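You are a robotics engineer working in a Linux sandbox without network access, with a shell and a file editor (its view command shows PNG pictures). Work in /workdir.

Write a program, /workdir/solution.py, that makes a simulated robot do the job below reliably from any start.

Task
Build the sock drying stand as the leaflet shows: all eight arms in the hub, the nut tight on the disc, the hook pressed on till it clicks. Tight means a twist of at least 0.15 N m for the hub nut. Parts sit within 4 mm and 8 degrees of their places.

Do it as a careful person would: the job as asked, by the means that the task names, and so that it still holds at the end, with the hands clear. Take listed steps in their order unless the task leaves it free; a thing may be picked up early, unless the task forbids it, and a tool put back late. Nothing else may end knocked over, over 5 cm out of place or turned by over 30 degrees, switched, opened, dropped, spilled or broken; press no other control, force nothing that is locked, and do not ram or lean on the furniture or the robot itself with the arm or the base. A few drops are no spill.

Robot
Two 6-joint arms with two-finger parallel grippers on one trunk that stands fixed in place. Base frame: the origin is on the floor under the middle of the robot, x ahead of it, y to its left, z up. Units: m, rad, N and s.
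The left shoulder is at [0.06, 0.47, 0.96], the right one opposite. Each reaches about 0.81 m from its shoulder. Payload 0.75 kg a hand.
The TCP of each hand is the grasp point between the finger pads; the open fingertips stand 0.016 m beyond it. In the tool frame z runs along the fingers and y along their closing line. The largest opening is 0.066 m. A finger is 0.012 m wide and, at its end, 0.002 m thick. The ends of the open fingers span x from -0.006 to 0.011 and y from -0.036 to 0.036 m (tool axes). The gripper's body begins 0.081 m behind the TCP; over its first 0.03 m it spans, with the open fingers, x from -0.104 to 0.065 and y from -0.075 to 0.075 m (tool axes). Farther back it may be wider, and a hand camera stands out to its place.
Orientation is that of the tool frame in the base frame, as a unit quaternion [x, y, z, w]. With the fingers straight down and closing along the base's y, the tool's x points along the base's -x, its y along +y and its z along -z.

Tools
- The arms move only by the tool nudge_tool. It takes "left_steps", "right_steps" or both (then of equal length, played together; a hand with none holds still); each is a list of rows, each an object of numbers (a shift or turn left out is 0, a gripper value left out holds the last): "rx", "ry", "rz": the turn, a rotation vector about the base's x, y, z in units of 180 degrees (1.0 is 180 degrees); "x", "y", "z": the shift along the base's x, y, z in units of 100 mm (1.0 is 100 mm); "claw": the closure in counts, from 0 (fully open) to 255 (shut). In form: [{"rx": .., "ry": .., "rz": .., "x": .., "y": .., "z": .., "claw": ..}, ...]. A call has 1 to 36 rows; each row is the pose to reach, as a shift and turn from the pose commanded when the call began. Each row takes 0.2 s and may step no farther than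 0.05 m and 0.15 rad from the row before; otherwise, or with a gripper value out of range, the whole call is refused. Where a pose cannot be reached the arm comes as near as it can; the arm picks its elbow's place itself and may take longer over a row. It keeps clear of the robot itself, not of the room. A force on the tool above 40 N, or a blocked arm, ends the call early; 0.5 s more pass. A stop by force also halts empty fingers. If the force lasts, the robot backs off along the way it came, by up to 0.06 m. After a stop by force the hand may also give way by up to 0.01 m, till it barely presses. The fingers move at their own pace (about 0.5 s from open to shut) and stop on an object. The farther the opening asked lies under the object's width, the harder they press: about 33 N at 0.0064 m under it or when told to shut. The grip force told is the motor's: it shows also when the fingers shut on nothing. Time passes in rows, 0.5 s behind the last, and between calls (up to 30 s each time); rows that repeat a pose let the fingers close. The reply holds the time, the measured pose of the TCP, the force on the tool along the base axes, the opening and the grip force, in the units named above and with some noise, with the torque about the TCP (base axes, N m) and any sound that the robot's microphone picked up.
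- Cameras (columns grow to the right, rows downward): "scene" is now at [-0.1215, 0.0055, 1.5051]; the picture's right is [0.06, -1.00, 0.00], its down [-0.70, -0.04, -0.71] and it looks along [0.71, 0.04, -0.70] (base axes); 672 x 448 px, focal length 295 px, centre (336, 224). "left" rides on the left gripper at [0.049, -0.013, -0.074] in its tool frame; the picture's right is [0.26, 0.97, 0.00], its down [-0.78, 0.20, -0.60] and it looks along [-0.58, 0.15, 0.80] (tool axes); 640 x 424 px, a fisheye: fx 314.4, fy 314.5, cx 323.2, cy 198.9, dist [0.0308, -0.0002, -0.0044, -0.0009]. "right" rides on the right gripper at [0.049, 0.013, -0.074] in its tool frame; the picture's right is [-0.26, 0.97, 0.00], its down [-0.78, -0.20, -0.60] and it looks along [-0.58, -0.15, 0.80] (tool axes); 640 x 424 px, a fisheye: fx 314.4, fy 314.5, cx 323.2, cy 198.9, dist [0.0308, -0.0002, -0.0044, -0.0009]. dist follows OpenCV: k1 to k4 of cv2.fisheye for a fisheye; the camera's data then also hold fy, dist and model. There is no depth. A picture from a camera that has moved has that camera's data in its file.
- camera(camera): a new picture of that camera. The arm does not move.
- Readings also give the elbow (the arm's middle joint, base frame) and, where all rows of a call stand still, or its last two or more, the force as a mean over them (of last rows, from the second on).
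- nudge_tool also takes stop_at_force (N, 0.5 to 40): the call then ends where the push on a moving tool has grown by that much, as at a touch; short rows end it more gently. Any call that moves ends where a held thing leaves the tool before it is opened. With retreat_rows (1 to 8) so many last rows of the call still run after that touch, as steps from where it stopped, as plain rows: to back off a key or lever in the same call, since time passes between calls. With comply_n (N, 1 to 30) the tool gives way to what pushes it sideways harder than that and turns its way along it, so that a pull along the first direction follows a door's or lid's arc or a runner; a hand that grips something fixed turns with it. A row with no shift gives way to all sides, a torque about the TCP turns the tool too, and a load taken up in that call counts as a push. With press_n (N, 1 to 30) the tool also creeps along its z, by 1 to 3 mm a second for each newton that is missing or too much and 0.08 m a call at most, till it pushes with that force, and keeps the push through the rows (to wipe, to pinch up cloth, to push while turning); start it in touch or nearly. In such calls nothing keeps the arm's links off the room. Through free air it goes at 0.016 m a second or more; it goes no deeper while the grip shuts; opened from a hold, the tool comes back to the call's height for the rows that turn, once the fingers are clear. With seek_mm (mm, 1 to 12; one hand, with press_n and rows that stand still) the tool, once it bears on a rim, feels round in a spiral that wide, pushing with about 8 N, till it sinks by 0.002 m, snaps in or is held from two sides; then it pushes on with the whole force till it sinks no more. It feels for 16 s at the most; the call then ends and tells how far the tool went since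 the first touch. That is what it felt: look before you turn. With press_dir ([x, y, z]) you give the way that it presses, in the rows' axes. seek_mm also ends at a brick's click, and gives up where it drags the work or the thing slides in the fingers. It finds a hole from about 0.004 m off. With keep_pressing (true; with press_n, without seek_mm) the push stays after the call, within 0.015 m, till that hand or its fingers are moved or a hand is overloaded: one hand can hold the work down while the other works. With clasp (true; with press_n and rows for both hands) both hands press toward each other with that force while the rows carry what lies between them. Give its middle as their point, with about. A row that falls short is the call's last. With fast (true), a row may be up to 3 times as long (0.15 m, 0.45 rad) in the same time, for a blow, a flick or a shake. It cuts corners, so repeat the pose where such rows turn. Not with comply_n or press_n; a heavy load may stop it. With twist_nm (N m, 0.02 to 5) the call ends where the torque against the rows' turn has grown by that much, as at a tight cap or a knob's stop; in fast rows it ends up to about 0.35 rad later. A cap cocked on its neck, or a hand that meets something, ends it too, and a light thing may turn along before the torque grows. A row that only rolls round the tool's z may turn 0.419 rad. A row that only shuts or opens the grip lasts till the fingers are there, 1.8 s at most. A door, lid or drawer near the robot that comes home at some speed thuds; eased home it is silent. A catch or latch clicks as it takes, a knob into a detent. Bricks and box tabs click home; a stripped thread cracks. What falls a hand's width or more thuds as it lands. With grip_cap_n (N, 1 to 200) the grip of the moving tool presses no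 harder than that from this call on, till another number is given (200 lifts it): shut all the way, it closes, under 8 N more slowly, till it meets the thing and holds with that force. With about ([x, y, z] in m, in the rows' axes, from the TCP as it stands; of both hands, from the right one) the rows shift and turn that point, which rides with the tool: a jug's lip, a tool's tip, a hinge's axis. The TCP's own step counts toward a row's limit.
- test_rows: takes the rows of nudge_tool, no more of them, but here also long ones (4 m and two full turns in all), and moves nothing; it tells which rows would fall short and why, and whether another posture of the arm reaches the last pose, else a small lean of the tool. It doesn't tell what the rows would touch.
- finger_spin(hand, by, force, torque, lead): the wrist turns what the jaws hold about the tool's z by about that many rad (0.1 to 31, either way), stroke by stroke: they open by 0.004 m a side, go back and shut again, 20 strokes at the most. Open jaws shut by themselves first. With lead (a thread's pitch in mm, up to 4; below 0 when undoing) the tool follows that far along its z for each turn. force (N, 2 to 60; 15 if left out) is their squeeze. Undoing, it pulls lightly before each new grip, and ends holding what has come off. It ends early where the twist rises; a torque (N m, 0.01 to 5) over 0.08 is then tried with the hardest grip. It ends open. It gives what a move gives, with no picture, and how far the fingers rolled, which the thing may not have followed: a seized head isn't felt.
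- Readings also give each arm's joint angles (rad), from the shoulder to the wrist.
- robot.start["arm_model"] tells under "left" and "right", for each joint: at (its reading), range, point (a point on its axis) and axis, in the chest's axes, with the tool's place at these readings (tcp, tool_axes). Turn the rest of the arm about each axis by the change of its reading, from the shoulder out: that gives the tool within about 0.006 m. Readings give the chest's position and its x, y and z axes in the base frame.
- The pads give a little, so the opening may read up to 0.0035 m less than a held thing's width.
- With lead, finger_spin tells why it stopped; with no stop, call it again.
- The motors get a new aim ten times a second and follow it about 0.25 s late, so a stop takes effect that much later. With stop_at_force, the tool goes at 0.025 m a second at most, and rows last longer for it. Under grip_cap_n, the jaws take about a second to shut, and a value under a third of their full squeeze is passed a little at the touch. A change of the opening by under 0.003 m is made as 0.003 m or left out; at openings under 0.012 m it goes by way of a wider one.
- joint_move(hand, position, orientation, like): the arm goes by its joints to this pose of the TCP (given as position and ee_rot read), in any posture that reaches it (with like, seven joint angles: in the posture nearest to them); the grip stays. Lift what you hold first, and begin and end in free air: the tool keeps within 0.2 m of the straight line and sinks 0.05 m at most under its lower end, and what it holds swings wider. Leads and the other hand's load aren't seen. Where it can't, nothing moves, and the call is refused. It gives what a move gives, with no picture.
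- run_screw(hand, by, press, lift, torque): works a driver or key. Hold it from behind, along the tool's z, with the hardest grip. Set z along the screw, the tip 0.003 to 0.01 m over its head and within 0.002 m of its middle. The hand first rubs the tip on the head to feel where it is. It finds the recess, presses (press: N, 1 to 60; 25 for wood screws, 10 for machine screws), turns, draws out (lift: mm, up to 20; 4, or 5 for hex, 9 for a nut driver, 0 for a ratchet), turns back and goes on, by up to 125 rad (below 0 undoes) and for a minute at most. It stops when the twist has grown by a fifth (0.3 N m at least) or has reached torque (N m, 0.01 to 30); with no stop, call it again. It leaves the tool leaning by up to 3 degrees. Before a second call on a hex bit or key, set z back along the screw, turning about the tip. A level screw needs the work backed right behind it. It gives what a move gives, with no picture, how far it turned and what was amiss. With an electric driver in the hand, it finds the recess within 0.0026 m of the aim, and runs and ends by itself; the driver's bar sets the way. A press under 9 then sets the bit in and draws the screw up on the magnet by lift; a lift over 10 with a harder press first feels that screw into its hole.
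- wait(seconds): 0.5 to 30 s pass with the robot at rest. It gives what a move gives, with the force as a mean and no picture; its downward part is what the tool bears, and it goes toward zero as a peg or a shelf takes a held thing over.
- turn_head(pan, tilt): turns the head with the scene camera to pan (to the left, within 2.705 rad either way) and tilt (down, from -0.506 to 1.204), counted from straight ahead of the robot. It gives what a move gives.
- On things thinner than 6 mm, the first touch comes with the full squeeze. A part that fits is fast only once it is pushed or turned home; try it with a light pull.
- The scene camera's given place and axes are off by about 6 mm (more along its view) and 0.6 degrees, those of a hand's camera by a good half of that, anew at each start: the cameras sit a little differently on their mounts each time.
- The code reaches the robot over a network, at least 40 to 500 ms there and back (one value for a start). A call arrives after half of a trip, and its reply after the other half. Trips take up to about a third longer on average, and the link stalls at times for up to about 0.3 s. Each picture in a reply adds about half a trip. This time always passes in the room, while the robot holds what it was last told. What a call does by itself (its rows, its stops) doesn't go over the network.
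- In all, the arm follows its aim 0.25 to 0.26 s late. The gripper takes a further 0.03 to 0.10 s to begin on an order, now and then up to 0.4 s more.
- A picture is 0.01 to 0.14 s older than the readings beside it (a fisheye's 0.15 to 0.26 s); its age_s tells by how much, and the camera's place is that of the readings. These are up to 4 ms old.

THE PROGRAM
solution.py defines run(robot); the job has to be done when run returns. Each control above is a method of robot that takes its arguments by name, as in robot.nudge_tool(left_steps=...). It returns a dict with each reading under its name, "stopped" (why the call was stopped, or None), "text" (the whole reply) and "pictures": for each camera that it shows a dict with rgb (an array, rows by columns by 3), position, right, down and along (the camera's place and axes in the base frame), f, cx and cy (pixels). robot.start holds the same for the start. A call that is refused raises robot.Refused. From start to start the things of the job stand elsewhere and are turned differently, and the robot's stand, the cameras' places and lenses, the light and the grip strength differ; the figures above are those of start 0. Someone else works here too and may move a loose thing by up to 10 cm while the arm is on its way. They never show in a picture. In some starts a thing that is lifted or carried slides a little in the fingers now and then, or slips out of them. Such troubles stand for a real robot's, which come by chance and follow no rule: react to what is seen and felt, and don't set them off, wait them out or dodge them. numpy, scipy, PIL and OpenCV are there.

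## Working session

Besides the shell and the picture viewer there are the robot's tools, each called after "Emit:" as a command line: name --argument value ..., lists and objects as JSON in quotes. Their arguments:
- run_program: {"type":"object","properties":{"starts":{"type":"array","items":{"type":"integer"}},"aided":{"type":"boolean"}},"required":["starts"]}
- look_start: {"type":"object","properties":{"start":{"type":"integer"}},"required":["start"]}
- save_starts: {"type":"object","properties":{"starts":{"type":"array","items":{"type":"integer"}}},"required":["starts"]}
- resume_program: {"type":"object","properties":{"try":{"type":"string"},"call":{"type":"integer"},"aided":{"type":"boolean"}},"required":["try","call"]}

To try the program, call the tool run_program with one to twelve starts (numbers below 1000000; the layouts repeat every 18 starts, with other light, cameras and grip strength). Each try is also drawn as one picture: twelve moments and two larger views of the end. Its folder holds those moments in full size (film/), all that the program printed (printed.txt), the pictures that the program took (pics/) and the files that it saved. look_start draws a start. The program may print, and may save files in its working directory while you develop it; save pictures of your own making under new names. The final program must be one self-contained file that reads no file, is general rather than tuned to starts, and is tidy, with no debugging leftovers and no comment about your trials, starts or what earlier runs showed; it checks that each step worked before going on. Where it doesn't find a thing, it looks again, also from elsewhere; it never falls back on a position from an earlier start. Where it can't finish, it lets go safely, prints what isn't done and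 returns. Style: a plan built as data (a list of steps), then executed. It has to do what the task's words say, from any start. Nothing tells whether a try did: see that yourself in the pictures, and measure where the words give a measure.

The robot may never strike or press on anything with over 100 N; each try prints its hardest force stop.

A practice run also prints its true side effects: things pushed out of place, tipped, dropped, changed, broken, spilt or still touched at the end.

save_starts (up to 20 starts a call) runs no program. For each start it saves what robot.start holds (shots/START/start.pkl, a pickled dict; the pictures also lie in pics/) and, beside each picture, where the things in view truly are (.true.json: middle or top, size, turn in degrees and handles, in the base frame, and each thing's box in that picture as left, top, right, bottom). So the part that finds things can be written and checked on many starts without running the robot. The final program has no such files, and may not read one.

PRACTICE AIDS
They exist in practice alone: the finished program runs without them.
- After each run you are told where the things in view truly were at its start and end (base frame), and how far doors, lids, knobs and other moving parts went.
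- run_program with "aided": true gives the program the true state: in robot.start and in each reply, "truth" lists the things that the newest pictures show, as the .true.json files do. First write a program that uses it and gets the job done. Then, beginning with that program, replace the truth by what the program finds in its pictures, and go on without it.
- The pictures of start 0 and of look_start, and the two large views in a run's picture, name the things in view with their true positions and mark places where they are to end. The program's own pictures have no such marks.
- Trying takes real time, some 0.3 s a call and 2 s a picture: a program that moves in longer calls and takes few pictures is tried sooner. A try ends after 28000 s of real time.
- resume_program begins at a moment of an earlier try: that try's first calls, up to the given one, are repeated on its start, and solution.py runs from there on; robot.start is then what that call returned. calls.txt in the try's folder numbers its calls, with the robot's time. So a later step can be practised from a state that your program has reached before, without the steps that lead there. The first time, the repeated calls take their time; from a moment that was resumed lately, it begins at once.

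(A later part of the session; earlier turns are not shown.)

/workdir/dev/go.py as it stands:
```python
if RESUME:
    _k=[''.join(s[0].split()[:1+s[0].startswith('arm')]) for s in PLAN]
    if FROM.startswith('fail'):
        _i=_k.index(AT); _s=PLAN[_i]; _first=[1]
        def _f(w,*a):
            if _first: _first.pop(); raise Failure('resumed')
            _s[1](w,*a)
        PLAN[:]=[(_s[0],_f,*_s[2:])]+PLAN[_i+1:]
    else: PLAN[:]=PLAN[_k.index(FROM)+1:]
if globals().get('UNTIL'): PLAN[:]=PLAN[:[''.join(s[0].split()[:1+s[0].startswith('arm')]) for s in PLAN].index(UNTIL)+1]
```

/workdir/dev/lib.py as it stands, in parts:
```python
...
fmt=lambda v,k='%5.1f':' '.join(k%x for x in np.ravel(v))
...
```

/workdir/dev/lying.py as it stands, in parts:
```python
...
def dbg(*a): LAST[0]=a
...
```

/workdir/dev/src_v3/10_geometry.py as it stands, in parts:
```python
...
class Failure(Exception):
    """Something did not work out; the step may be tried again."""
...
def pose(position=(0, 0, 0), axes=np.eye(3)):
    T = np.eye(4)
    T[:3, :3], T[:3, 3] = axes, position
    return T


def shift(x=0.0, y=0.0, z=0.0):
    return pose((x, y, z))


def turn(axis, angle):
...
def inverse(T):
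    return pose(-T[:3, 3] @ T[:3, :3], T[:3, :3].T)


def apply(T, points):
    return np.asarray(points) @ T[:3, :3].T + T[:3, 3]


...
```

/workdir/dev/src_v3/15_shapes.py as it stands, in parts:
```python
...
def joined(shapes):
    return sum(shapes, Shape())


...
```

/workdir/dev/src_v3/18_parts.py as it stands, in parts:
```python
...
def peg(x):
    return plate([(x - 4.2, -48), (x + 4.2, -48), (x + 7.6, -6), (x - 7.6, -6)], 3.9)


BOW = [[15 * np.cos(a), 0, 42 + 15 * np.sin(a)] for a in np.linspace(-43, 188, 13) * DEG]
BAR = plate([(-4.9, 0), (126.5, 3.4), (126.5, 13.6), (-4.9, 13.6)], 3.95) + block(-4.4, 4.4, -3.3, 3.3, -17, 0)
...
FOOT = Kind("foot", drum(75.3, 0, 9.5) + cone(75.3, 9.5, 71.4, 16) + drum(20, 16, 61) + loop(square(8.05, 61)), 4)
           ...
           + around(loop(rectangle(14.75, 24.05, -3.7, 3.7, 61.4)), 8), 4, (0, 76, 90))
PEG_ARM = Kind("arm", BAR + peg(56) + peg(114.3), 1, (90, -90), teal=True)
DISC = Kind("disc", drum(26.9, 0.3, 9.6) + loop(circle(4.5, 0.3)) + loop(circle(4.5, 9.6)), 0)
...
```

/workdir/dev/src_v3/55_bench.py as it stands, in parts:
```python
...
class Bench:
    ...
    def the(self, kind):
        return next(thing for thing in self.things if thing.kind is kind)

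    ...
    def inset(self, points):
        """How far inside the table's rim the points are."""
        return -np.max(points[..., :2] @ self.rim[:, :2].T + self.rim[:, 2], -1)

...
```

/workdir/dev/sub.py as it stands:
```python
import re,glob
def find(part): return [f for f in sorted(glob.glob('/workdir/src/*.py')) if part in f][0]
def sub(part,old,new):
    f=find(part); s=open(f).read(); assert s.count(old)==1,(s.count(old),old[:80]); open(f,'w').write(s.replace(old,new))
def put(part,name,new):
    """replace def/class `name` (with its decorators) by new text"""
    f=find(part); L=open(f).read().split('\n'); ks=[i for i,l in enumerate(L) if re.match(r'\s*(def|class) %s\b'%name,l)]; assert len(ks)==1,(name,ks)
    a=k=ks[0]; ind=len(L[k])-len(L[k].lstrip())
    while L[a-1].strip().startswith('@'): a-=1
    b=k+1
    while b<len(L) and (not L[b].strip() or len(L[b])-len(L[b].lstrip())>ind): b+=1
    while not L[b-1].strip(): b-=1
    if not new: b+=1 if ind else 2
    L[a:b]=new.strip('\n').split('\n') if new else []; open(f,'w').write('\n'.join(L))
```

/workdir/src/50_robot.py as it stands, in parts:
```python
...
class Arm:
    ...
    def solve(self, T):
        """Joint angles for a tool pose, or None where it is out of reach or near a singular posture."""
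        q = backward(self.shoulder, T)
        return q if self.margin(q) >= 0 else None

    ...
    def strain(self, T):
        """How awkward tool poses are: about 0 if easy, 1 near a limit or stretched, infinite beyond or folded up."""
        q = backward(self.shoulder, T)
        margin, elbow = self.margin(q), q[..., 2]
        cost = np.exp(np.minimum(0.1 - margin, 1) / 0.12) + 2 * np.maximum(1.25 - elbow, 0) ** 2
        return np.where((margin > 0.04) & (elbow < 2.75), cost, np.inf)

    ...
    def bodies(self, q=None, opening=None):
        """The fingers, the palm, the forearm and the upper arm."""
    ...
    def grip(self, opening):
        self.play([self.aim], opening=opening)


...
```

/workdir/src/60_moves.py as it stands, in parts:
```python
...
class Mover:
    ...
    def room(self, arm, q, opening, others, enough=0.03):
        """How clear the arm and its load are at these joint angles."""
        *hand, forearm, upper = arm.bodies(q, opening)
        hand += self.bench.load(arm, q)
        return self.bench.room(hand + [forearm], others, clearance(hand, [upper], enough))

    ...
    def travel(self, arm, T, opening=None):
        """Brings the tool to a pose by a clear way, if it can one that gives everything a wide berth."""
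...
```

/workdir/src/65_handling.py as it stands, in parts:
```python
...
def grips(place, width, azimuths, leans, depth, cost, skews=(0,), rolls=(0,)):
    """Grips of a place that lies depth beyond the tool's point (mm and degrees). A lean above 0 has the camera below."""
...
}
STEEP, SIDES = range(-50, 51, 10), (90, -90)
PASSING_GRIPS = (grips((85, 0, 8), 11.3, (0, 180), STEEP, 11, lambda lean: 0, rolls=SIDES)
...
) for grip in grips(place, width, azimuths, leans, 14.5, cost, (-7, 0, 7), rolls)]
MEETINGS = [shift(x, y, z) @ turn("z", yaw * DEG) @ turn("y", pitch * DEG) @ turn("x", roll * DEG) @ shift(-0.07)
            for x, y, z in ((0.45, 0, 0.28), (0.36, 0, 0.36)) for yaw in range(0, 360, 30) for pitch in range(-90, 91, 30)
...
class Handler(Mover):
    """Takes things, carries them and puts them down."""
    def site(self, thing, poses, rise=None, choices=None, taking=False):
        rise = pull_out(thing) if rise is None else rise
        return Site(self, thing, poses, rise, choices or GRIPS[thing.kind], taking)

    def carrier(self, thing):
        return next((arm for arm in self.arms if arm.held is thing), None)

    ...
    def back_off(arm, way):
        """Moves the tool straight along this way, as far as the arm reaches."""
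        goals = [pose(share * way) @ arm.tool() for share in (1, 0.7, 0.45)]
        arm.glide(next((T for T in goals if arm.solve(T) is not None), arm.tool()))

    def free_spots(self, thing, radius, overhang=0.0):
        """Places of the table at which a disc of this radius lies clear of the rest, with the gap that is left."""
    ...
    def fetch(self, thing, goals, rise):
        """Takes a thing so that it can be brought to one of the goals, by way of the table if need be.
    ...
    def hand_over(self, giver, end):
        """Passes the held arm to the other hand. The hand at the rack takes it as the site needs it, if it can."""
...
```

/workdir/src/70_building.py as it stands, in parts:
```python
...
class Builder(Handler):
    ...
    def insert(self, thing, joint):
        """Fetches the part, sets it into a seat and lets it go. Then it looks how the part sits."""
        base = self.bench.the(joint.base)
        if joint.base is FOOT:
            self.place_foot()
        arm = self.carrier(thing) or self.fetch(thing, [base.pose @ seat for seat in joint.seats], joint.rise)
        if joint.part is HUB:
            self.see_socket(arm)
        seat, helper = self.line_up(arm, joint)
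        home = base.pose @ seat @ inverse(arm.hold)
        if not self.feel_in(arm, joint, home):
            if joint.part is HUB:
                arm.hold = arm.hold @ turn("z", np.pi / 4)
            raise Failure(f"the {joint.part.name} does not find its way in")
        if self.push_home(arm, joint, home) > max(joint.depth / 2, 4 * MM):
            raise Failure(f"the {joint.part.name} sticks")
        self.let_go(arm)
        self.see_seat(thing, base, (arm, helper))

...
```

```bash
cd /workdir && cat > /tmp/ed4.py <<'EOF'
exec(open('/workdir/dev/sub.py').read())
s=open(find('65_')).read()
a=s.index('STEEP, SIDES = '); b=s.index('MEETINGS = ')
s=s[:a]+'''STEEP, SIDES, SLIGHT = range(-50, 51, 10), (90, -90), (-7, 0, 7)
FROM_A_SIDE = [side + lean for side in SIDES for lean in STEEP]
FALLEN_GRIPS = (grips((85, 0, 8), 11.3, (0, 180), STEEP, 14.5, lambda lean: (lean / 50) ** 2, SLIGHT, SIDES)
                + grips((30, 0, 7.3), 12.7, (0, 180), STEEP, 14.5, lambda lean: 1.5 + (lean / 50) ** 2, SLIGHT, SIDES)
                + [grip for x in PEGS for grip in grips((x, 0, -25), 12.1, SIDES, FROM_A_SIDE, 14.5,
                                                        lambda lean: 1 + (abs(lean) / 50 - 1.8) ** 2, SLIGHT)])
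PASSING_GRIPS = (grips((85, 0, 8), 11.3, (0, 180), STEEP, 11, lambda lean: 0, rolls=SIDES)
                 + [grip for x in PEGS for grip in grips((x, 0, -38), 8, (0, 180), STEEP, 9, lambda lean: 0, rolls=[180])])
'''+s[b:]
open(find('65_'),'w').write(s)
sub('18_','BOW = [[','PEGS = (56, 114.3)\nBOW = [[')
sub('18_','BAR + peg(56) + peg(114.3)','BAR + joined(map(peg, PEGS))')
sub('70_','''        arm = self.carrier(thing) or self.fetch(thing, [base.pose @ seat for seat in joint.seats], joint.rise)
''','''        goals = [base.pose @ seat for seat in joint.seats]
        arm = self.carrier(thing) or self.fetch(thing, goals, joint.rise)
        for _ in range(3):
            if arm.makeshift:
                arm = self.hand_over(arm, self.site(thing, goals, joint.rise))
        if arm.makeshift:
            raise Failure("the arm is not yet held upright")
''')
EOF
python3 /tmp/ed4.py; sed -n '/^def joined/,/^def /p' src/15_shapes.py
cat > dev/droplying.py <<'EOF'
_take=Handler.take; _dropped=set(); _rng=np.random.default_rng()
def _take_and_drop(self,arm,thing,grip):
    _take(self,arm,thing,grip)
    if thing in _dropped or thing.kind is not PEG_ARM: return
    _dropped.add(thing)
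    if len(_dropped) not in DROPS: return
    b=self.bench; spots,_=self.free_spots(thing,0.045); foot=b.the(FOOT).middle
    spots=spots[(b.inset(spots)>0.075)&(np.linalg.norm(spots-foot,axis=1)<0.24)]
    for _ in range(300 if len(spots) else 0):
        T=pose(_rng.choice(spots))@shift(z=0.075)@turn('z',_rng.uniform(0,6.3))@turn('x',_rng.choice([-0.4,0.4]))@shift(-0.065)@inverse(arm.hold)
        q=arm.solve(T)
        if q is not None and arm.strain(T)<2 and self.room(arm,q,0.02,b.bodies())>0.012:
            self.travel(arm,T); dbg('TESTDROP',fmt(1e3*apply(T@arm.hold,[0.06,0,0]))); arm.grip(0.025); self.back_off(arm,-0.04*T[:3,2]); arm.hold=shift(z=0.04)@arm.hold; raise Failure('test drop')
Handler.take=_take_and_drop
DROPS=(1,2,3); UNTIL='arm3'
EOF
(python3 dev/lying.py 039_start61 arm1 1 > /tmp/l1 2>&1 & python3 dev/lying.py 039_start64 arm7 3 > /tmp/l3 2>&1; wait); cat /tmp/l[13] | cut -c1-170; ./build.sh dev/droplying.py dev/go.py
```

```text
def joined(shapes):
    return sum(shapes, Shape())


def line(points, radius=0.0, spacing=2.03):
039_start61 arm1 foot [0.3284 0.0967]
  55  132 l85z 0.4 > r112y 1.4 gap 21 dip 49,41 z0.36 > l20y 1.7 gap 81 dip 15,23 z0.36 3s
 145   72 l85z 0.5 > r113y 1.4 gap 21 dip 41,35 z0.36 > l20y 2.2 gap 73 dip 4,14 z0.36 3s
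  87 -118 r86z 1.1 > l20y 0.9 gap 40 dip 44,38 z0.36 2s
 -77   96 l86z 1.2 > r57y 1.4 gap 23 dip 54,28 z0.36 > l21y 1.8 gap 40 dip 20,20 z0.28 4s
 -12 -151 r84z 1.3 > l21y 2.2 gap 17 dip 37,46 z0.36 2s
 143   51 l85z 0.4 > r112y 1.4 gap 21 dip 49,41 z0.36 > l20y 1.7 gap 81 dip 15,23 z0.36 3s
 -80  141 l56x 2.5 > r114y 1.1 gap 29 dip 26,42 z0.36 > l21y 2.3 gap 71 dip 0,20 z0.36 4s
 146   -3 l85z 1.5 > r54y 1.4 gap 21 dip 49,39 z0.36 > l20y 1.9 gap 33 dip 13,14 z0.36 3s
 196  -47 l114x 2.6 > r58y 1.1 gap 26 dip 50,42 z0.36 > l21y 1.6 gap 38 dip 30,20 z0.28 4s
  40  143 l85z 0.3 > r112y 1.4 gap 21 dip 49,41 z0.36 > l20y 1.7 gap 81 dip 15,23 z0.36 3s
039_start64 arm7 foot [0.3854 0.0597]
 327 -408 r56x 3.5 > l20y 1.9 gap 20 dip 30,30 z0.28 2s
 -37 -138 r29z 6.6 > l114y 0.9 gap 60 dip 54,30 z0.36 > r85z 1.8 gap 16 dip 50,40 z0.36 > l20y 1.9 gap 17 dip 40,50 z0.36 8s
 153  -31  NO PICK 38
  94   94 l114x 5.5 > r58y 1.3 gap 24 dip 40,46 z0.36 > l20y 1.7 gap 35 dip 15,23 z0.36 4s
-102 -127 r114x 4.1 > l58y 1.1 gap 30 dip 42,29 z0.36 > r112y 0.9 gap 33 dip 40,50 z0.36 > l19y 1.5 gap 78 dip 40,20 z0.36 8s
 408  240  NO PICK 0
 219 -172 r114x 4.3 > l19y 1.3 gap 61 dip 26,31 z0.36 2s
 -89 -187 r30z 3.5 > l114y 0.8 gap 41 dip 40,50 z0.36 > r85z 1.8 gap 16 dip 50,40 z0.36 > l20y 1.9 gap 17 dip 40,50 z0.36 7s
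 -76 -130 r86z 1.9 > l20y 0.9 gap 35 dip 47,45 z0.36 2s
 118  -93 r86z 5.0 > l20y 0.9 gap 29 dip 44,45 z0.36 3s
```

Emit:
run_program --starts '[61,63,87]' --aided true

```text
start 61: the program ran to its end; ended at 673 s after 404 calls; force stops 0; side effects: sa arm6 is still touched; picture: runs/052_start61/film.png
truly, at the start (base frame, m): sock stand foot middle [0.359, 0.138, 0.781], turned -25.0 degrees; square pole middle [0.54, -0.213, 0.834], turned -85.0 degrees; sock stand hub middle [0.546, -0.106, 0.807], turned -34.0 degrees; peg arm middle [0.236, 0.462, 0.795], turned -108.0 degrees; peg arm middle [0.27, 0.45, 0.795], turned -108.0 degrees; peg arm middle [0.304, 0.439, 0.795], turned -108.0 degrees; peg arm middle [0.338, 0.428, 0.795], turned -108.0 degrees; peg arm middle [0.372, 0.416, 0.795], turned -108.0 degrees; peg arm middle [0.406, 0.405, 0.795], turned -108.0 degrees; peg arm middle [0.441, 0.394, 0.795], turned -108.0 degrees; peg arm middle [0.475, 0.382, 0.795], turned -108.0 degrees; locking disc middle [0.432, -0.243, 0.764], turned -21.0 degrees; hub nut middle [0.248, -0.184, 0.765], turned -63.0 degrees; sock stand hook middle [0.34, -0.23, 0.765], turned -135.0 degrees; arm board middle [0.354, 0.418, 0.782], turned -108.0 degrees; hub board middle [0.446, -0.176, 0.765], turned -85.0 degrees
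truly, at the end (base frame, m): sock stand foot middle [0.327, 0.095, 0.781], turned -32.0 degrees; square pole middle [0.327, 0.094, 0.842], turned -122.0 degrees; sock stand hub middle [0.328, 0.093, 0.927], turned 58.0 degrees; peg arm middle [0.234, 0.462, 0.795], turned -108.0 degrees; peg arm middle [0.268, 0.45, 0.795], turned -108.0 degrees; peg arm middle [0.302, 0.439, 0.795], turned -108.0 degrees; peg arm middle [0.337, 0.428, 0.795], turned -108.0 degrees; peg arm middle [0.396, 0.05, 0.92], turned -32.0 degrees; peg arm middle [0.285, 0.025, 0.92], turned -122.0 degrees; peg arm middle [0.453, -0.016, 1.039], turned 73.0 degrees; peg arm middle [0.473, 0.383, 0.795], turned -108.0 degrees; locking disc middle [0.432, -0.243, 0.764], turned -22.0 degrees; hub nut middle [0.248, -0.184, 0.765], turned -63.0 degrees; sock stand hook middle [0.339, -0.23, 0.765], turned -135.0 degrees; hub board middle [0.446, -0.176, 0.765], turned -85.0 degrees; sock stand leaflet middle [0.76, 0.079, 0.883], turned -76.0 degrees
The arm has slipped.
The arm has slipped.
The arm has slipped.
The arm has slipped.
The arm has slipped.
The arm has slipped.
The arm has slipped.
The arm has slipped.
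The arm has slipped.
The arm has slipped.
The arm has slipped.
The arm has slipped.
The arm has slipped.
The arm has slipped.
The arm has slipped.
The arm has slipped.
The arm has slipped.
The arm has slipped.
The arm has slipped.
The arm has slipped.
The arm has slipped.
The arm has slipped.
The arm has slipped.
The arm has slipped.
The arm has slipped.
The arm has slipped.
Not done: arm 3 into the hub; hands clear

start 63: the program ran to its end; ended at 463 s after 275 calls; force stops 0; side effects: sa arm3 is still touched; picture: runs/052_start63/film.png
truly, at the start (base frame, m): sock stand foot middle [0.465, 0.025, 0.775], turned 145.0 degrees; square pole middle [0.606, -0.349, 0.828], turned -85.0 degrees; sock stand hub middle [0.484, -0.258, 0.801], turned -107.0 degrees; peg arm middle [0.303, 0.291, 0.789], turned -86.0 degrees; peg arm middle [0.339, 0.294, 0.789], turned -86.0 degrees; peg arm middle [0.374, 0.296, 0.789], turned -86.0 degrees; peg arm middle [0.41, 0.299, 0.789], turned -86.0 degrees; peg arm middle [0.446, 0.302, 0.789], turned -86.0 degrees; peg arm middle [0.482, 0.304, 0.789], turned -86.0 degrees; peg arm middle [0.518, 0.307, 0.789], turned -86.0 degrees; peg arm middle [0.554, 0.309, 0.789], turned -86.0 degrees; locking disc middle [0.355, -0.366, 0.75], turned 121.0 degrees; hub nut middle [0.654, -0.327, 0.76], turned -80.0 degrees; sock stand hook middle [0.587, -0.256, 0.759], turned -24.0 degrees; arm board middle [0.429, 0.296, 0.776], turned -86.0 degrees; hub board middle [0.512, -0.312, 0.759], turned -85.0 degrees
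truly, at the end (base frame, m): sock stand foot middle [0.346, 0.04, 0.775], turned 138.0 degrees; square pole middle [0.346, 0.04, 0.836], turned -132.0 degrees; sock stand hub middle [0.346, 0.04, 0.921], turned -42.0 degrees; peg arm middle [0.302, 0.291, 0.789], turned -86.0 degrees; peg arm middle [0.338, 0.294, 0.789], turned -86.0 degrees; peg arm middle [0.375, 0.296, 0.789], turned -84.0 degrees; peg arm middle [0.351, -0.013, 1.114], turned 0.0 degrees; peg arm middle [0.445, 0.302, 0.789], turned -86.0 degrees; peg arm middle [0.481, 0.304, 0.789], turned -86.0 degrees; peg arm middle [0.517, 0.307, 0.789], turned -86.0 degrees; peg arm middle [0.553, 0.31, 0.789], turned -86.0 degrees; locking disc middle [0.355, -0.366, 0.75], turned 121.0 degrees; hub nut middle [0.655, -0.327, 0.76], turned -80.0 degrees; sock stand hook middle [0.587, -0.256, 0.759], turned -24.0 degrees
The arm has slipped.
The arm has slipped.
The arm has slipped.
The arm has slipped.
The arm has slipped.
The arm has slipped.
The arm has slipped.
The arm has slipped.
The arm has slipped.
The arm has slipped.
The arm has slipped.
The arm has slipped.
The arm has slipped.
The arm has slipped.
The arm has slipped.
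The arm has slipped.
The arm has slipped.
The arm has slipped.
The arm has slipped.
The arm has slipped.
The arm has slipped.
The arm has slipped.
The arm has slipped.
Not done: arm 1 into the hub; arm 2 into the hub; arm 3 into

start 87: the program ran to its end; ended at 687 s after 390 calls; force stops 0; side effects: none; picture: runs/052_start87/film.png
truly, at the start (base frame, m): sock stand foot middle [0.441, -0.108, 0.766], turned 55.0 degrees; square pole middle [0.473, -0.376, 0.818], turned -99.0 degrees; sock stand hub middle [0.277, -0.349, 0.792], turned 31.0 degrees; peg arm middle [0.34, 0.206, 0.779], turned -98.0 degrees; peg arm middle [0.376, 0.201, 0.779], turned -98.0 degrees; peg arm middle [0.411, 0.196, 0.779], turned -98.0 degrees; peg arm middle [0.447, 0.191, 0.779], turned -98.0 degrees; peg arm middle [0.483, 0.186, 0.779], turned -98.0 degrees; peg arm middle [0.518, 0.181, 0.779], turned -98.0 degrees; peg arm middle [0.554, 0.176, 0.779], turned -98.0 degrees; peg arm middle [0.59, 0.171, 0.779], turned -98.0 degrees; locking disc middle [0.375, -0.33, 0.748], turned 156.0 degrees; hub nut middle [0.552, -0.406, 0.75], turned 88.0 degrees; sock stand hook middle [0.462, -0.414, 0.747], turned 37.0 degrees; arm board middle [0.464, 0.185, 0.766], turned -98.0 degrees; hub board middle [0.391, -0.318, 0.749], turned -99.0 degrees
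truly, at the end (base frame, m): sock stand foot middle [0.323, 0.013, 0.766], turned 62.0 degrees; square pole middle [0.322, 0.013, 0.826], turned 62.0 degrees; sock stand hub middle [0.321, 0.013, 0.912], turned 152.0 degrees; peg arm middle [0.297, 0.09, 0.905], turned 107.0 degrees; peg arm middle [0.244, -0.011, 0.904], turned -163.0 degrees; peg arm middle [0.41, 0.198, 0.779], turned -98.0 degrees; peg arm middle [0.345, -0.065, 0.905], turned -73.0 degrees; peg arm middle [0.481, 0.188, 0.779], turned -98.0 degrees; peg arm middle [0.517, 0.183, 0.779], turned -98.0 degrees; peg arm middle [0.552, 0.178, 0.779], turned -98.0 degrees; peg arm middle [0.588, 0.173, 0.779], turned -98.0 degrees; locking disc middle [0.373, -0.33, 0.748], turned 156.0 degrees; hub nut middle [0.552, -0.406, 0.75], turned 88.0 degrees; sock stand hook middle [0.459, -0.415, 0.747], turned 37.0 degrees
The arm has slipped.
The arm has slipped.
The arm has slipped.
The stand is built.
```

```bash
cd /workdir && for s in 61 63 87; do echo == $s; sed -n '/STEP arm 1/,$p' runs/052_start$s/dbg.txt | grep -E "STEP|TESTDROP|search|pick|meeting|grasp|shut|refit arm|Trouble|touched|CRASH|TEXT" | sed 's/  */ /g' | cut -c1-120 | awk '!(/cannot reach/ && n++>0)'; done
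```

```text
== 61
[159 v49 279s] STEP arm 1 into the hub
[159 v49 279s] grasp arm left lean 5 x up -0.09 skew 0 cost 0.0
[162 v50 293s] refit arm m 0.55 s 67 -0.3 -0.3 -0.0 -3.5 6.6 -1.2 
[167 v50 298s] shut 0.0067 33.3 0.6 -0.4 -0.3 1.6 -0.9 -3.2
[169 v50 305s] TESTDROP 545.9 52.9 825.4
[170 v50 306s] TEXT ['heard: thud']
[171 v50 307s] PRINT Trouble with 'arm 1 into the hub': test drop.
[178 v53 318s] refit arm m 0.00 s 0 0.0 0.0 0.0 0.0 0.0 0.0 
[178 v53 318s] refit arm m 0.08 s 42 -5.8 3.1 -3.3 -49.4 -230.4 138.1 
[178 v53 318s] search arm m 0.55 s 269 513.9 110.0 753.5 0.55
[178 v53 318s] pick (2.343412784162795, 0, 81, [0, 0])
[178 v53 318s] grasp arm left lean 90 x up 0.00 skew 0 cost 0.4
[181 v54 331s] refit arm m 0.49 s 145 -0.4 0.1 0.7 -11.2 5.4 -3.0 
[186 v54 336s] shut 0.0108 33.2 -0.5 -0.8 -0.2 -2.7 1.5 -0.4
[188 v55 339s] refit arm m 0.37 s 64 0.7 0.1 1.0 0.0 16.0 -6.6 
[188 v55 339s] meeting 1.3 gap 24 112.7 -0.0 -46.9
[190 v56 344s] refit arm m 0.43 s 73 -3.1 -1.0 -1.9 -6.4 -8.0 1.5 
[190 v56 344s] grasp arm right lean 170 x up 0.17 skew 0 cost 0.0
[192 v57 348s] refit arm m 0.38 s 35 -2.0 0.3 -0.5 3.9 -17.3 18.3 
[197 v57 353s] shut 0.0067 33.1 0.6 0.1 0.4 -1.1 -5.4 0.1
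[200 v58 356s] refit arm m 0.45 s 54 0.0 -0.7 -0.5 -3.9 -6.0 4.2 
[200 v58 356s] meeting 2.0 gap 30 16.9 0.0 16.5
[203 v59 368s] refit arm m 0.46 s 55 0.5 0.9 -0.2 -6.5 4.8 4.2 
[203 v59 368s] grasp arm left lean 20 x up -0.34 skew 0 cost 0.3
[205 v60 373s] refit arm m 0.61 s 87 -1.9 -1.8 -0.1 -0.1 -2.5 -84.9 
[210 v60 378s] shut 0.007 33.4 0.7 -0.9 -0.0 -1.8 -4.0 2.1
[217 v62 396s] refit arm m 0.42 s 127 0.0 -0.4 0.3 -3.6 5.2 -2.5 
[221 v64 398s] refit arm m 0.42 s 140 0.0 -0.1 0.0 -0.5 0.1 -2.8 
[235 v66 410s] refit arm m 0.51 s 198 0.7 -1.8 0.1 29.7 -114.9 7.5 
[235 v66 410s] STEP arm 2 into the hub
[235 v66 410s] grasp arm left lean 5 x up -0.09 skew 0 cost 0.0
[238 v67 419s] refit arm m 0.70 s 78 1.5 3.7 -1.4 -19.2 -47.9 2.0 
[243 v67 424s] shut 0.007 32.8 -0.0 0.7 0.6 2.9 -1.3 -1.6
[245 v67 432s] TESTDROP 466.4 8.5 825.4
[247 v67 434s] PRINT Trouble with 'arm 2 into the hub': test drop.
[254 v70 447s] refit arm m 0.00 s 0 0.0 0.0 0.0 0.0 0.0 0.0 
[254 v70 447s] refit arm m 0.00 s 0 0.1 0.1 0.2 -0.1 0.2 -1.1 
[254 v70 447s] refit arm m 0.11 s 54 0.3 1.1 -2.2 -28.1 5.8 -25.2 
[254 v70 447s] search arm m 0.60 s 287 394.7 19.1 754.3 0.60
[254 v70 447s] pick (1.744312688317557, 1, 98, [0, 0])
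[254 v70 447s] grasp arm right lean 90 x up 0.00 skew 0 cost 0.0
[257 v71 462s] refit arm m 0.46 s 134 0.1 -0.3 0.9 1.5 0.6 0.2 
[262 v71 468s] shut 0.0108 33.6 0.9 0.2 0.3 -0.7 0.1 -1.1
[264 v72 470s] refit arm m 0.36 s 63 -0.5 0.2 1.3 14.6 20.1 2.7 
[264 v72 470s] meeting 1.2 gap 30 16.9 0.0 16.5
[266 v73 476s] refit arm m 0.28 s 50 -0.3 -0.1 0.1 -4.6 0.5 1.7 
[266 v73 476s] PRINT Trouble with 'arm 2 into the hub': the arm is not to be seen in the fingers.
[296 v76 508s] refit arm m 0.00 s 1 0.4 0.2 0.8 3.2 0.4 -1.2 
[296 v76 508s] refit arm m 0.00 s 1 0.2 0.1 -0.7 -8.8 3.5 -4.1 
[296 v76 508s] refit arm m 0.24 s 101 -6.5 -4.5 -4.9 2.4 3.7 2.8 
[296 v76 508s] search arm m 0.54 s 262 365.3 19.2 755.4 0.54
[296 v76 508s] pick (1.0316615261529578, 1, 33, [0, 0])
[296 v76 508s] grasp arm right lean 90 x up 0.00 skew 0 cost 0.0
[298 v77 519s] refit arm m 0.48 s 110 0.3 0.2 0.9 -1.1 -1.5 2.7 
[304 v77 524s] shut 0.0108 32.8 0.7 1.0 -0.2 2.5 -5.0 0.7
[306 v78 527s] refit arm m 0.35 s 62 -0.9 0.1 1.0 9.4 2.5 6.8 
[306 v78 527s] meeting 1.4 gap 30 16.9 0.0 16.5
[308 v79 533s] refit arm m 0.39 s 68 0.1 0.2 -0.1 -0.5 -1.3 -1.8 
[308 v79 533s] grasp arm left lean 20 x up -0.34 skew 0 cost 0.3
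[310 v80 539s] refit arm m 0.54 s 82 0.7 0.4 -1.5 4.0 9.2 18.3 
[316 v80 545s] shut 0.0067 33.3 -1.1 -0.6 0.1 -2.5 6.7 -5.5
[323 v82 562s] refit arm m 0.53 s 133 0.3 0.3 0.2 -8.6 -7.9 -13.3 
[327 v84 565s] refit arm m 0.49 s 118 0.0 0.0 0.2 -0.9 -3.7 -6.0 
[339 v86 574s] refit arm m 0.49 s 124 0.6 -0.3 0.7 47.3 69.3 -10.7 
[339 v86 574s] STEP arm 3 into the hub
[339 v86 574s] grasp arm left lean 10 x up 0.17 skew 0 cost 0.1
[342 v87 584s] refit arm m 0.68 s 62 -0.6 0.4 -0.1 -3.7 -13.2 3.9 
[347 v87 589s] shut 0.007 32.6 0.2 -0.1 -0.5 0.1 2.1 -2.5
[349 v87 596s] TESTDROP 500.4 112.0 825.4
[351 v87 598s] PRINT Trouble with 'arm 3 into the hub': test drop.
[358 v90 611s] refit arm m 0.00 s 0 0.0 0.0 0.0 0.0 0.0 0.0 
[358 v90 611s] refit arm m 0.00 s 0 0.0 0.0 0.0 0.0 0.0 0.0 
[358 v90 611s] refit arm m 0.00 s 0 0.0 0.0 0.0 0.0 0.0 0.0 
[358 v90 611s] refit arm m 0.11 s 61 -1.3 -10.3 -9.0 -175.6 -194.4 169.5 
[358 v90 611s] search arm m 0.58 s 302 454.6 137.4 755.2 0.58
[358 v90 611s] pick (0.7815821754357186, 0, 44, [0, 0])
[358 v90 611s] grasp arm left lean 90 x up -0.00 skew 0 cost 0.2
[360 v91 618s] refit arm m 0.45 s 98 -1.0 0.1 0.8 4.0 12.4 -4.3 
[365 v91 623s] shut 0.0111 33.2 0.3 -0.5 -0.3 -4.2 -2.1 0.1
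[367 v92 626s] refit arm m 0.35 s 64 -0.2 0.5 1.3 7.1 16.9 -5.5 
[367 v92 626s] meeting 1.2 gap 25 111.2 0.0 -46.5
[369 v93 631s] refit arm m 0.37 s 68 -1.6 -2.6 -0.7 -2.2 -4.4 34.2 
[369 v93 631s] grasp arm right lean 160 x up -0.34 skew 0 cost 0.0
[371 v94 637s] refit arm m 0.38 s 35 -4.5 -12.3 0.3 10.6 2.2 140.7 
[376 v94 642s] shut 0.007 32.9 -0.2 0.7 -0.1 -0.4 -1.2 3.4
[379 v95 645s] refit arm m 0.34 s 14 1.9 4.6 -5.7 -23.7 -55.8 -54.2 
[379 v95 645s] meeting 2.3 gap 30 17.7 0.0 16.7
[382 v96 656s] refit arm m 0.28 s 13 -0.0 0.3 -0.1 -2.8 0.2 -0.1 
[382 v96 656s] PRINT Trouble with 'arm 3 into the hub': the arm is not to be seen in the fingers.
[383 v96 657s] PRINT Trouble with 'arm 3 into the hub': the right arm cannot reach there.
[392 v96 664s] STEP hands clear
== 63
[165 v49 298s] STEP arm 1 into the hub
[165 v49 298s] grasp arm left lean 15 x up -0.26 skew 0 cost 0.1
[168 v50 314s] refit arm m 0.56 s 96 0.3 1.5 0.5 11.9 -5.2 2.2 
[173 v50 319s] shut 0.0066 33.0 0.5 0.1 0.3 -2.9 -1.5 3.6
[175 v50 325s] TESTDROP 428.7 163.3 820.6
[177 v50 328s] PRINT Trouble with 'arm 1 into the hub': test drop.
[184 v53 338s] refit arm m 0.03 s 11 2.5 0.2 -1.3 -8.5 -0.9 -25.7 
[184 v53 338s] refit arm m 0.03 s 20 1.1 0.0 -0.6 14.1 -14.5 1.4 
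[184 v53 338s] search arm m 0.53 s 302 458.3 210.6 757.8 0.53
[184 v53 338s] pick (0.7990122732877516, 0, 93, [0, 0])
[184 v53 338s] grasp arm left lean 90 x up 0.00 skew 0 cost 0.0
[186 v54 349s] refit arm m 0.43 s 134 -0.3 -0.6 0.6 -2.1 5.9 -5.4 
[193 v54 356s] shut 0.0105 33.5 0.2 -1.4 0.4 2.4 3.1 -0.5
[195 v55 358s] refit arm m 0.42 s 66 -0.8 0.9 0.0 5.0 -1.1 11.4 
[195 v55 358s] meeting 1.4 gap 23 117.4 -0.0 -46.5
[197 v56 367s] refit arm m 0.30 s 54 -1.9 -4.0 -10.7 -11.0 -69.7 27.7 
[197 v56 367s] PRINT Trouble with 'arm 1 into the hub': the arm is not to be seen in the fingers.
[233 v59 407s] refit arm m 0.04 s 20 0.1 -0.7 -2.1 -18.4 0.1 2.1 
[233 v59 407s] refit arm m 0.33 s 126 -4.5 -7.8 -0.3 -126.0 -10.2 -56.7 
[233 v59 407s] search arm m 0.54 s 285 442.1 213.8 759.0 0.54
[233 v59 407s] pick (0.6631810236007267, 0, 93, [0, 0])
[233 v59 407s] grasp arm left lean 90 x up 0.00 skew 0 cost 0.0
[235 v60 415s] refit arm m 0.42 s 120 0.1 -0.8 0.3 -1.8 5.4 -2.4 
[240 v60 421s] shut 0.0109 33.2 0.9 -0.1 -0.7 -0.5 -0.9 1.2
[242 v61 423s] refit arm m 0.39 s 65 -0.2 0.1 -0.0 4.5 -5.9 -0.6 
[242 v61 423s] meeting 1.4 gap 22 109.8 0.0 -45.8
[244 v62 432s] refit arm m 0.44 s 72 -0.2 -0.3 0.3 -6.7 0.7 3.4 
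[244 v62 432s] grasp arm right lean 150 x up -0.50 skew 0 cost 0.0
[246 v63 438s] refit arm m 0.60 s 118 -1.0 -1.3 -0.5 18.3 -8.6 -6.4 
[251 v63 444s] shut 0.0066 33.2 0.1 -0.2 -0.3 6.3 -0.4 1.3
[254 v64 446s] refit arm m 0.25 s 16 15.7 -0.9 -0.4 33.7 -21.0 21.6 
[254 v64 446s] PRINT Trouble with 'arm 1 into the hub': the arm is not to be seen in the fingers.
[255 v64 447s] PRINT Trouble with 'arm 1 into the hub': the right arm cannot reach there.
[263 v64 453s] STEP hands clear
== 87
[177 v51 296s] STEP arm 1 into the hub
[177 v51 296s] grasp arm left lean 10 x up 0.17 skew 0 cost 0.1
[180 v52 309s] refit arm m 0.59 s 110 -0.0 0.7 -0.6 -1.1 -4.8 -2.0 
[186 v52 315s] shut 0.0069 32.4 0.3 1.3 -0.8 3.0 -1.0 5.1
[188 v52 322s] TESTDROP 500.0 10.0 810.4
[190 v52 325s] PRINT Trouble with 'arm 1 into the hub': test drop.
[197 v55 335s] refit arm m 0.01 s 5 -1.4 -0.3 0.6 15.5 -2.7 10.0 
[197 v55 335s] refit arm m 0.05 s 26 -49.3 7.6 6.1 -130.9 -56.9 7.0 
[197 v55 335s] search arm m 0.60 s 273 578.3 62.1 744.3 0.60
[197 v55 335s] pick (2.072861108579842, 0, 508, [0, 0])
[197 v55 335s] grasp arm left lean 100 x up 0.98 skew 0 cost 1.0
[199 v56 347s] refit arm m 0.54 s 186 -0.1 -0.2 0.5 -4.4 11.0 3.1 
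[204 v56 353s] shut 0.0123 31.8 0.9 -0.5 0.2 -2.6 -2.0 6.9
[206 v57 355s] refit arm m 0.44 s 108 -0.3 -2.4 1.3 -0.1 -4.0 -20.5 
[206 v57 355s] meeting 1.1 gap 26 51.5 -0.0 -45.8
[208 v58 362s] refit arm m 0.51 s 122 -0.2 0.2 0.2 -0.9 -1.0 -0.3 
[208 v58 362s] grasp arm right lean 150 x up 0.50 skew 0 cost 0.0
[210 v59 366s] refit arm m 0.48 s 79 0.3 -0.9 -0.2 -28.8 -8.8 -7.4 
[215 v59 371s] shut 0.0069 32.4 -0.6 0.8 -0.8 -0.6 5.7 -1.9
[218 v60 374s] refit arm m 0.41 s 58 0.3 0.2 -0.2 -5.9 -4.1 -5.3 
[218 v60 374s] meeting 2.0 gap 30 18.4 0.0 16.9
[221 v61 386s] refit arm m 0.58 s 76 0.6 0.8 -0.9 -14.2 7.1 1.4 
[221 v61 386s] grasp arm left lean 10 x up -0.17 skew 0 cost 0.5
[223 v62 390s] refit arm m 0.56 s 93 -0.0 1.4 -0.7 -6.7 -8.3 -1.7 
[228 v62 395s] shut 0.0069 32.1 0.3 -1.1 0.6 -0.8 3.3 4.7
[235 v64 414s] refit arm m 0.48 s 150 -0.9 -0.4 2.1 6.5 -44.9 -2.9 
[239 v66 416s] refit arm m 0.43 s 138 -0.4 -0.2 0.6 -6.6 6.4 1.4 
[251 v68 426s] refit arm m 0.59 s 213 -1.1 -1.3 -0.1 -35.6 -101.7 -3.1 
[251 v68 426s] STEP arm 2 into the hub
[251 v68 426s] grasp arm left lean 15 x up -0.26 skew 0 cost 0.1
[254 v69 434s] refit arm m 0.55 s 68 -1.0 1.4 -0.9 -5.8 -7.1 -0.6 
[259 v69 439s] shut 0.0067 31.6 -0.9 -0.5 -0.9 1.4 4.8 -5.4
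[261 v69 446s] TESTDROP 530.4 -8.1 810.4
[263 v69 448s] PRINT Trouble with 'arm 2 into the hub': test drop.
[271 v72 464s] refit arm m 0.01 s 3 0.2 0.0 0.2 1.3 -0.3 -3.2 
[271 v72 464s] refit arm m 0.01 s 3 -0.1 -0.8 0.3 11.8 -0.5 0.2 
[271 v72 464s] refit arm m 0.18 s 95 -51.0 8.7 5.3 -114.6 -19.7 232.9 
[271 v72 464s] search arm m 0.58 s 260 486.1 14.6 741.1 0.58
[271 v72 464s] pick (5.2781940972910375, 1, 293, [0, 0])
[271 v72 464s] grasp arm right lean 130 x up -0.77 skew 7 cost 2.6
[273 v73 475s] refit arm m 0.50 s 119 -1.3 -0.2 -0.4 2.1 -3.1 3.4 
[280 v73 481s] shut 0.0122 32.2 1.5 0.9 1.7 4.4 -1.2 2.8
[282 v74 484s] refit arm m 0.41 s 89 0.2 -0.7 -0.1 2.2 -13.8 -9.0 
[282 v74 484s] meeting 2.2 gap 21 16.9 0.0 16.5
[284 v75 490s] refit arm m 0.39 s 86 0.1 -0.4 -0.1 -2.1 3.6 -7.6 
[284 v75 490s] grasp arm left lean 20 x up -0.34 skew 0 cost 0.3
[286 v76 494s] refit arm m 0.56 s 99 0.2 0.1 -0.9 -5.9 7.8 -17.9 
[291 v76 499s] shut 0.007 31.6 -0.1 -0.3 0.9 -1.3 0.0 0.6
[298 v78 517s] refit arm m 0.52 s 153 0.3 -0.2 0.4 -9.0 2.7 -12.0 
[302 v80 520s] refit arm m 0.50 s 144 0.1 -0.2 0.3 -5.0 0.1 -4.9 
[311 v82 527s] refit arm m 0.59 s 204 0.5 -1.6 1.0 70.7 18.0 -5.9 
[311 v82 527s] STEP arm 3 into the hub
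[311 v82 527s] grasp arm left lean 20 x up 0.34 skew 0 cost 0.2
[314 v83 537s] refit arm m 0.62 s 82 -1.1 2.2 -0.4 0.8 -3.1 -2.2 
[319 v83 542s] shut 0.0067 31.7 0.4 0.3 0.1 1.8 -1.4 -3.6
[321 v83 551s] TESTDROP 497.8 30.5 810.4
[322 v83 553s] TEXT ['heard: thud']
[323 v83 555s] PRINT Trouble with 'arm 3 into the hub': test drop.
[330 v86 565s] refit arm m 0.12 s 38 2.9 2.0 0.8 -20.1 40.6 2.3 
[330 v86 565s] refit arm m 0.09 s 25 -0.1 -0.5 1.4 4.5 8.8 1.8 
[330 v86 565s] refit arm m 0.04 s 18 -2.2 -1.1 -1.6 0.2 -17.0 -27.1 
[330 v86 565s] refit arm m 0.04 s 20 29.1 53.1 0.5 -11.6 -8.5 -16.2 
[330 v86 565s] search arm m 0.58 s 269 417.6 -18.2 741.0 0.57
[330 v86 565s] pick (3.087430144231628, 0, 30, [0, 0])
[330 v86 565s] grasp arm left lean 90 x up 0.00 skew 7 cost 1.0
[332 v87 573s] refit arm m 0.44 s 106 -0.8 0.6 1.7 2.8 4.3 -14.9 
[337 v87 579s] shut 0.011 32.1 0.1 -0.0 -0.4 0.1 5.2 -5.7
[339 v88 581s] refit arm m 0.40 s 72 2.8 3.7 8.1 -92.0 67.6 2.1 
[339 v88 581s] meeting 1.1 gap 26 111.2 0.0 -46.5
[341 v89 586s] refit arm m 0.41 s 74 0.0 0.1 0.1 2.5 2.7 -2.9 
[341 v89 586s] grasp arm right lean 160 x up -0.34 skew 0 cost 0.0
[343 v90 593s] refit arm m 0.23 s 20 -0.8 0.3 -0.6 13.0 -2.6 -13.1 
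[343 v90 593s] PRINT Trouble with 'arm 3 into the hub': the arm is not where it was.
[345 v91 594s] refit arm m 0.40 s 73 -0.1 0.3 0.2 2.5 3.2 -4.5 
[345 v91 594s] meeting 1.1 gap 26 111.2 0.0 -46.5
[348 v92 603s] refit arm m 0.39 s 73 -0.0 0.1 0.1 3.8 2.6 -3.2 
[348 v92 603s] grasp arm right lean 160 x up -0.34 skew 0 cost 0.0
[350 v93 609s] refit arm m 0.38 s 26 -5.8 -16.0 -0.4 14.4 -0.1 162.8 
[355 v93 615s] shut 0.0069 32.1 0.3 0.1 -1.0 3.1 3.8 -0.4
[358 v94 617s] refit arm m 0.34 s 16 -0.2 6.7 -7.1 18.6 -62.6 -56.1 
[358 v94 617s] meeting 3.1 gap 30 24.5 0.0 15.8
[362 v95 633s] refit arm m 0.42 s 19 -0.2 0.8 -0.2 7.6 0.9 -1.2 
[362 v95 633s] grasp arm left lean 30 x up 0.50 skew 0 cost 0.9
[364 v96 640s] refit arm m 0.73 s 150 1.3 -0.8 0.5 0.9 -14.7 -30.1 
[369 v96 645s] shut 0.0069 32.6 0.6 -0.6 0.7 -2.3 0.3 1.9
[376 v98 667s] refit arm m 0.48 s 129 0.0 0.3 0.1 0.1 0.5 1.5 
[380 v100 669s] refit arm m 0.46 s 124 0.1 -0.2 0.4 -1.0 -1.6 5.0 
[388 v102 676s] refit arm m 0.58 s 206 -2.2 1.3 1.0 -65.1 -27.1 -0.2 
[388 v102 676s] STEP hands clear
```

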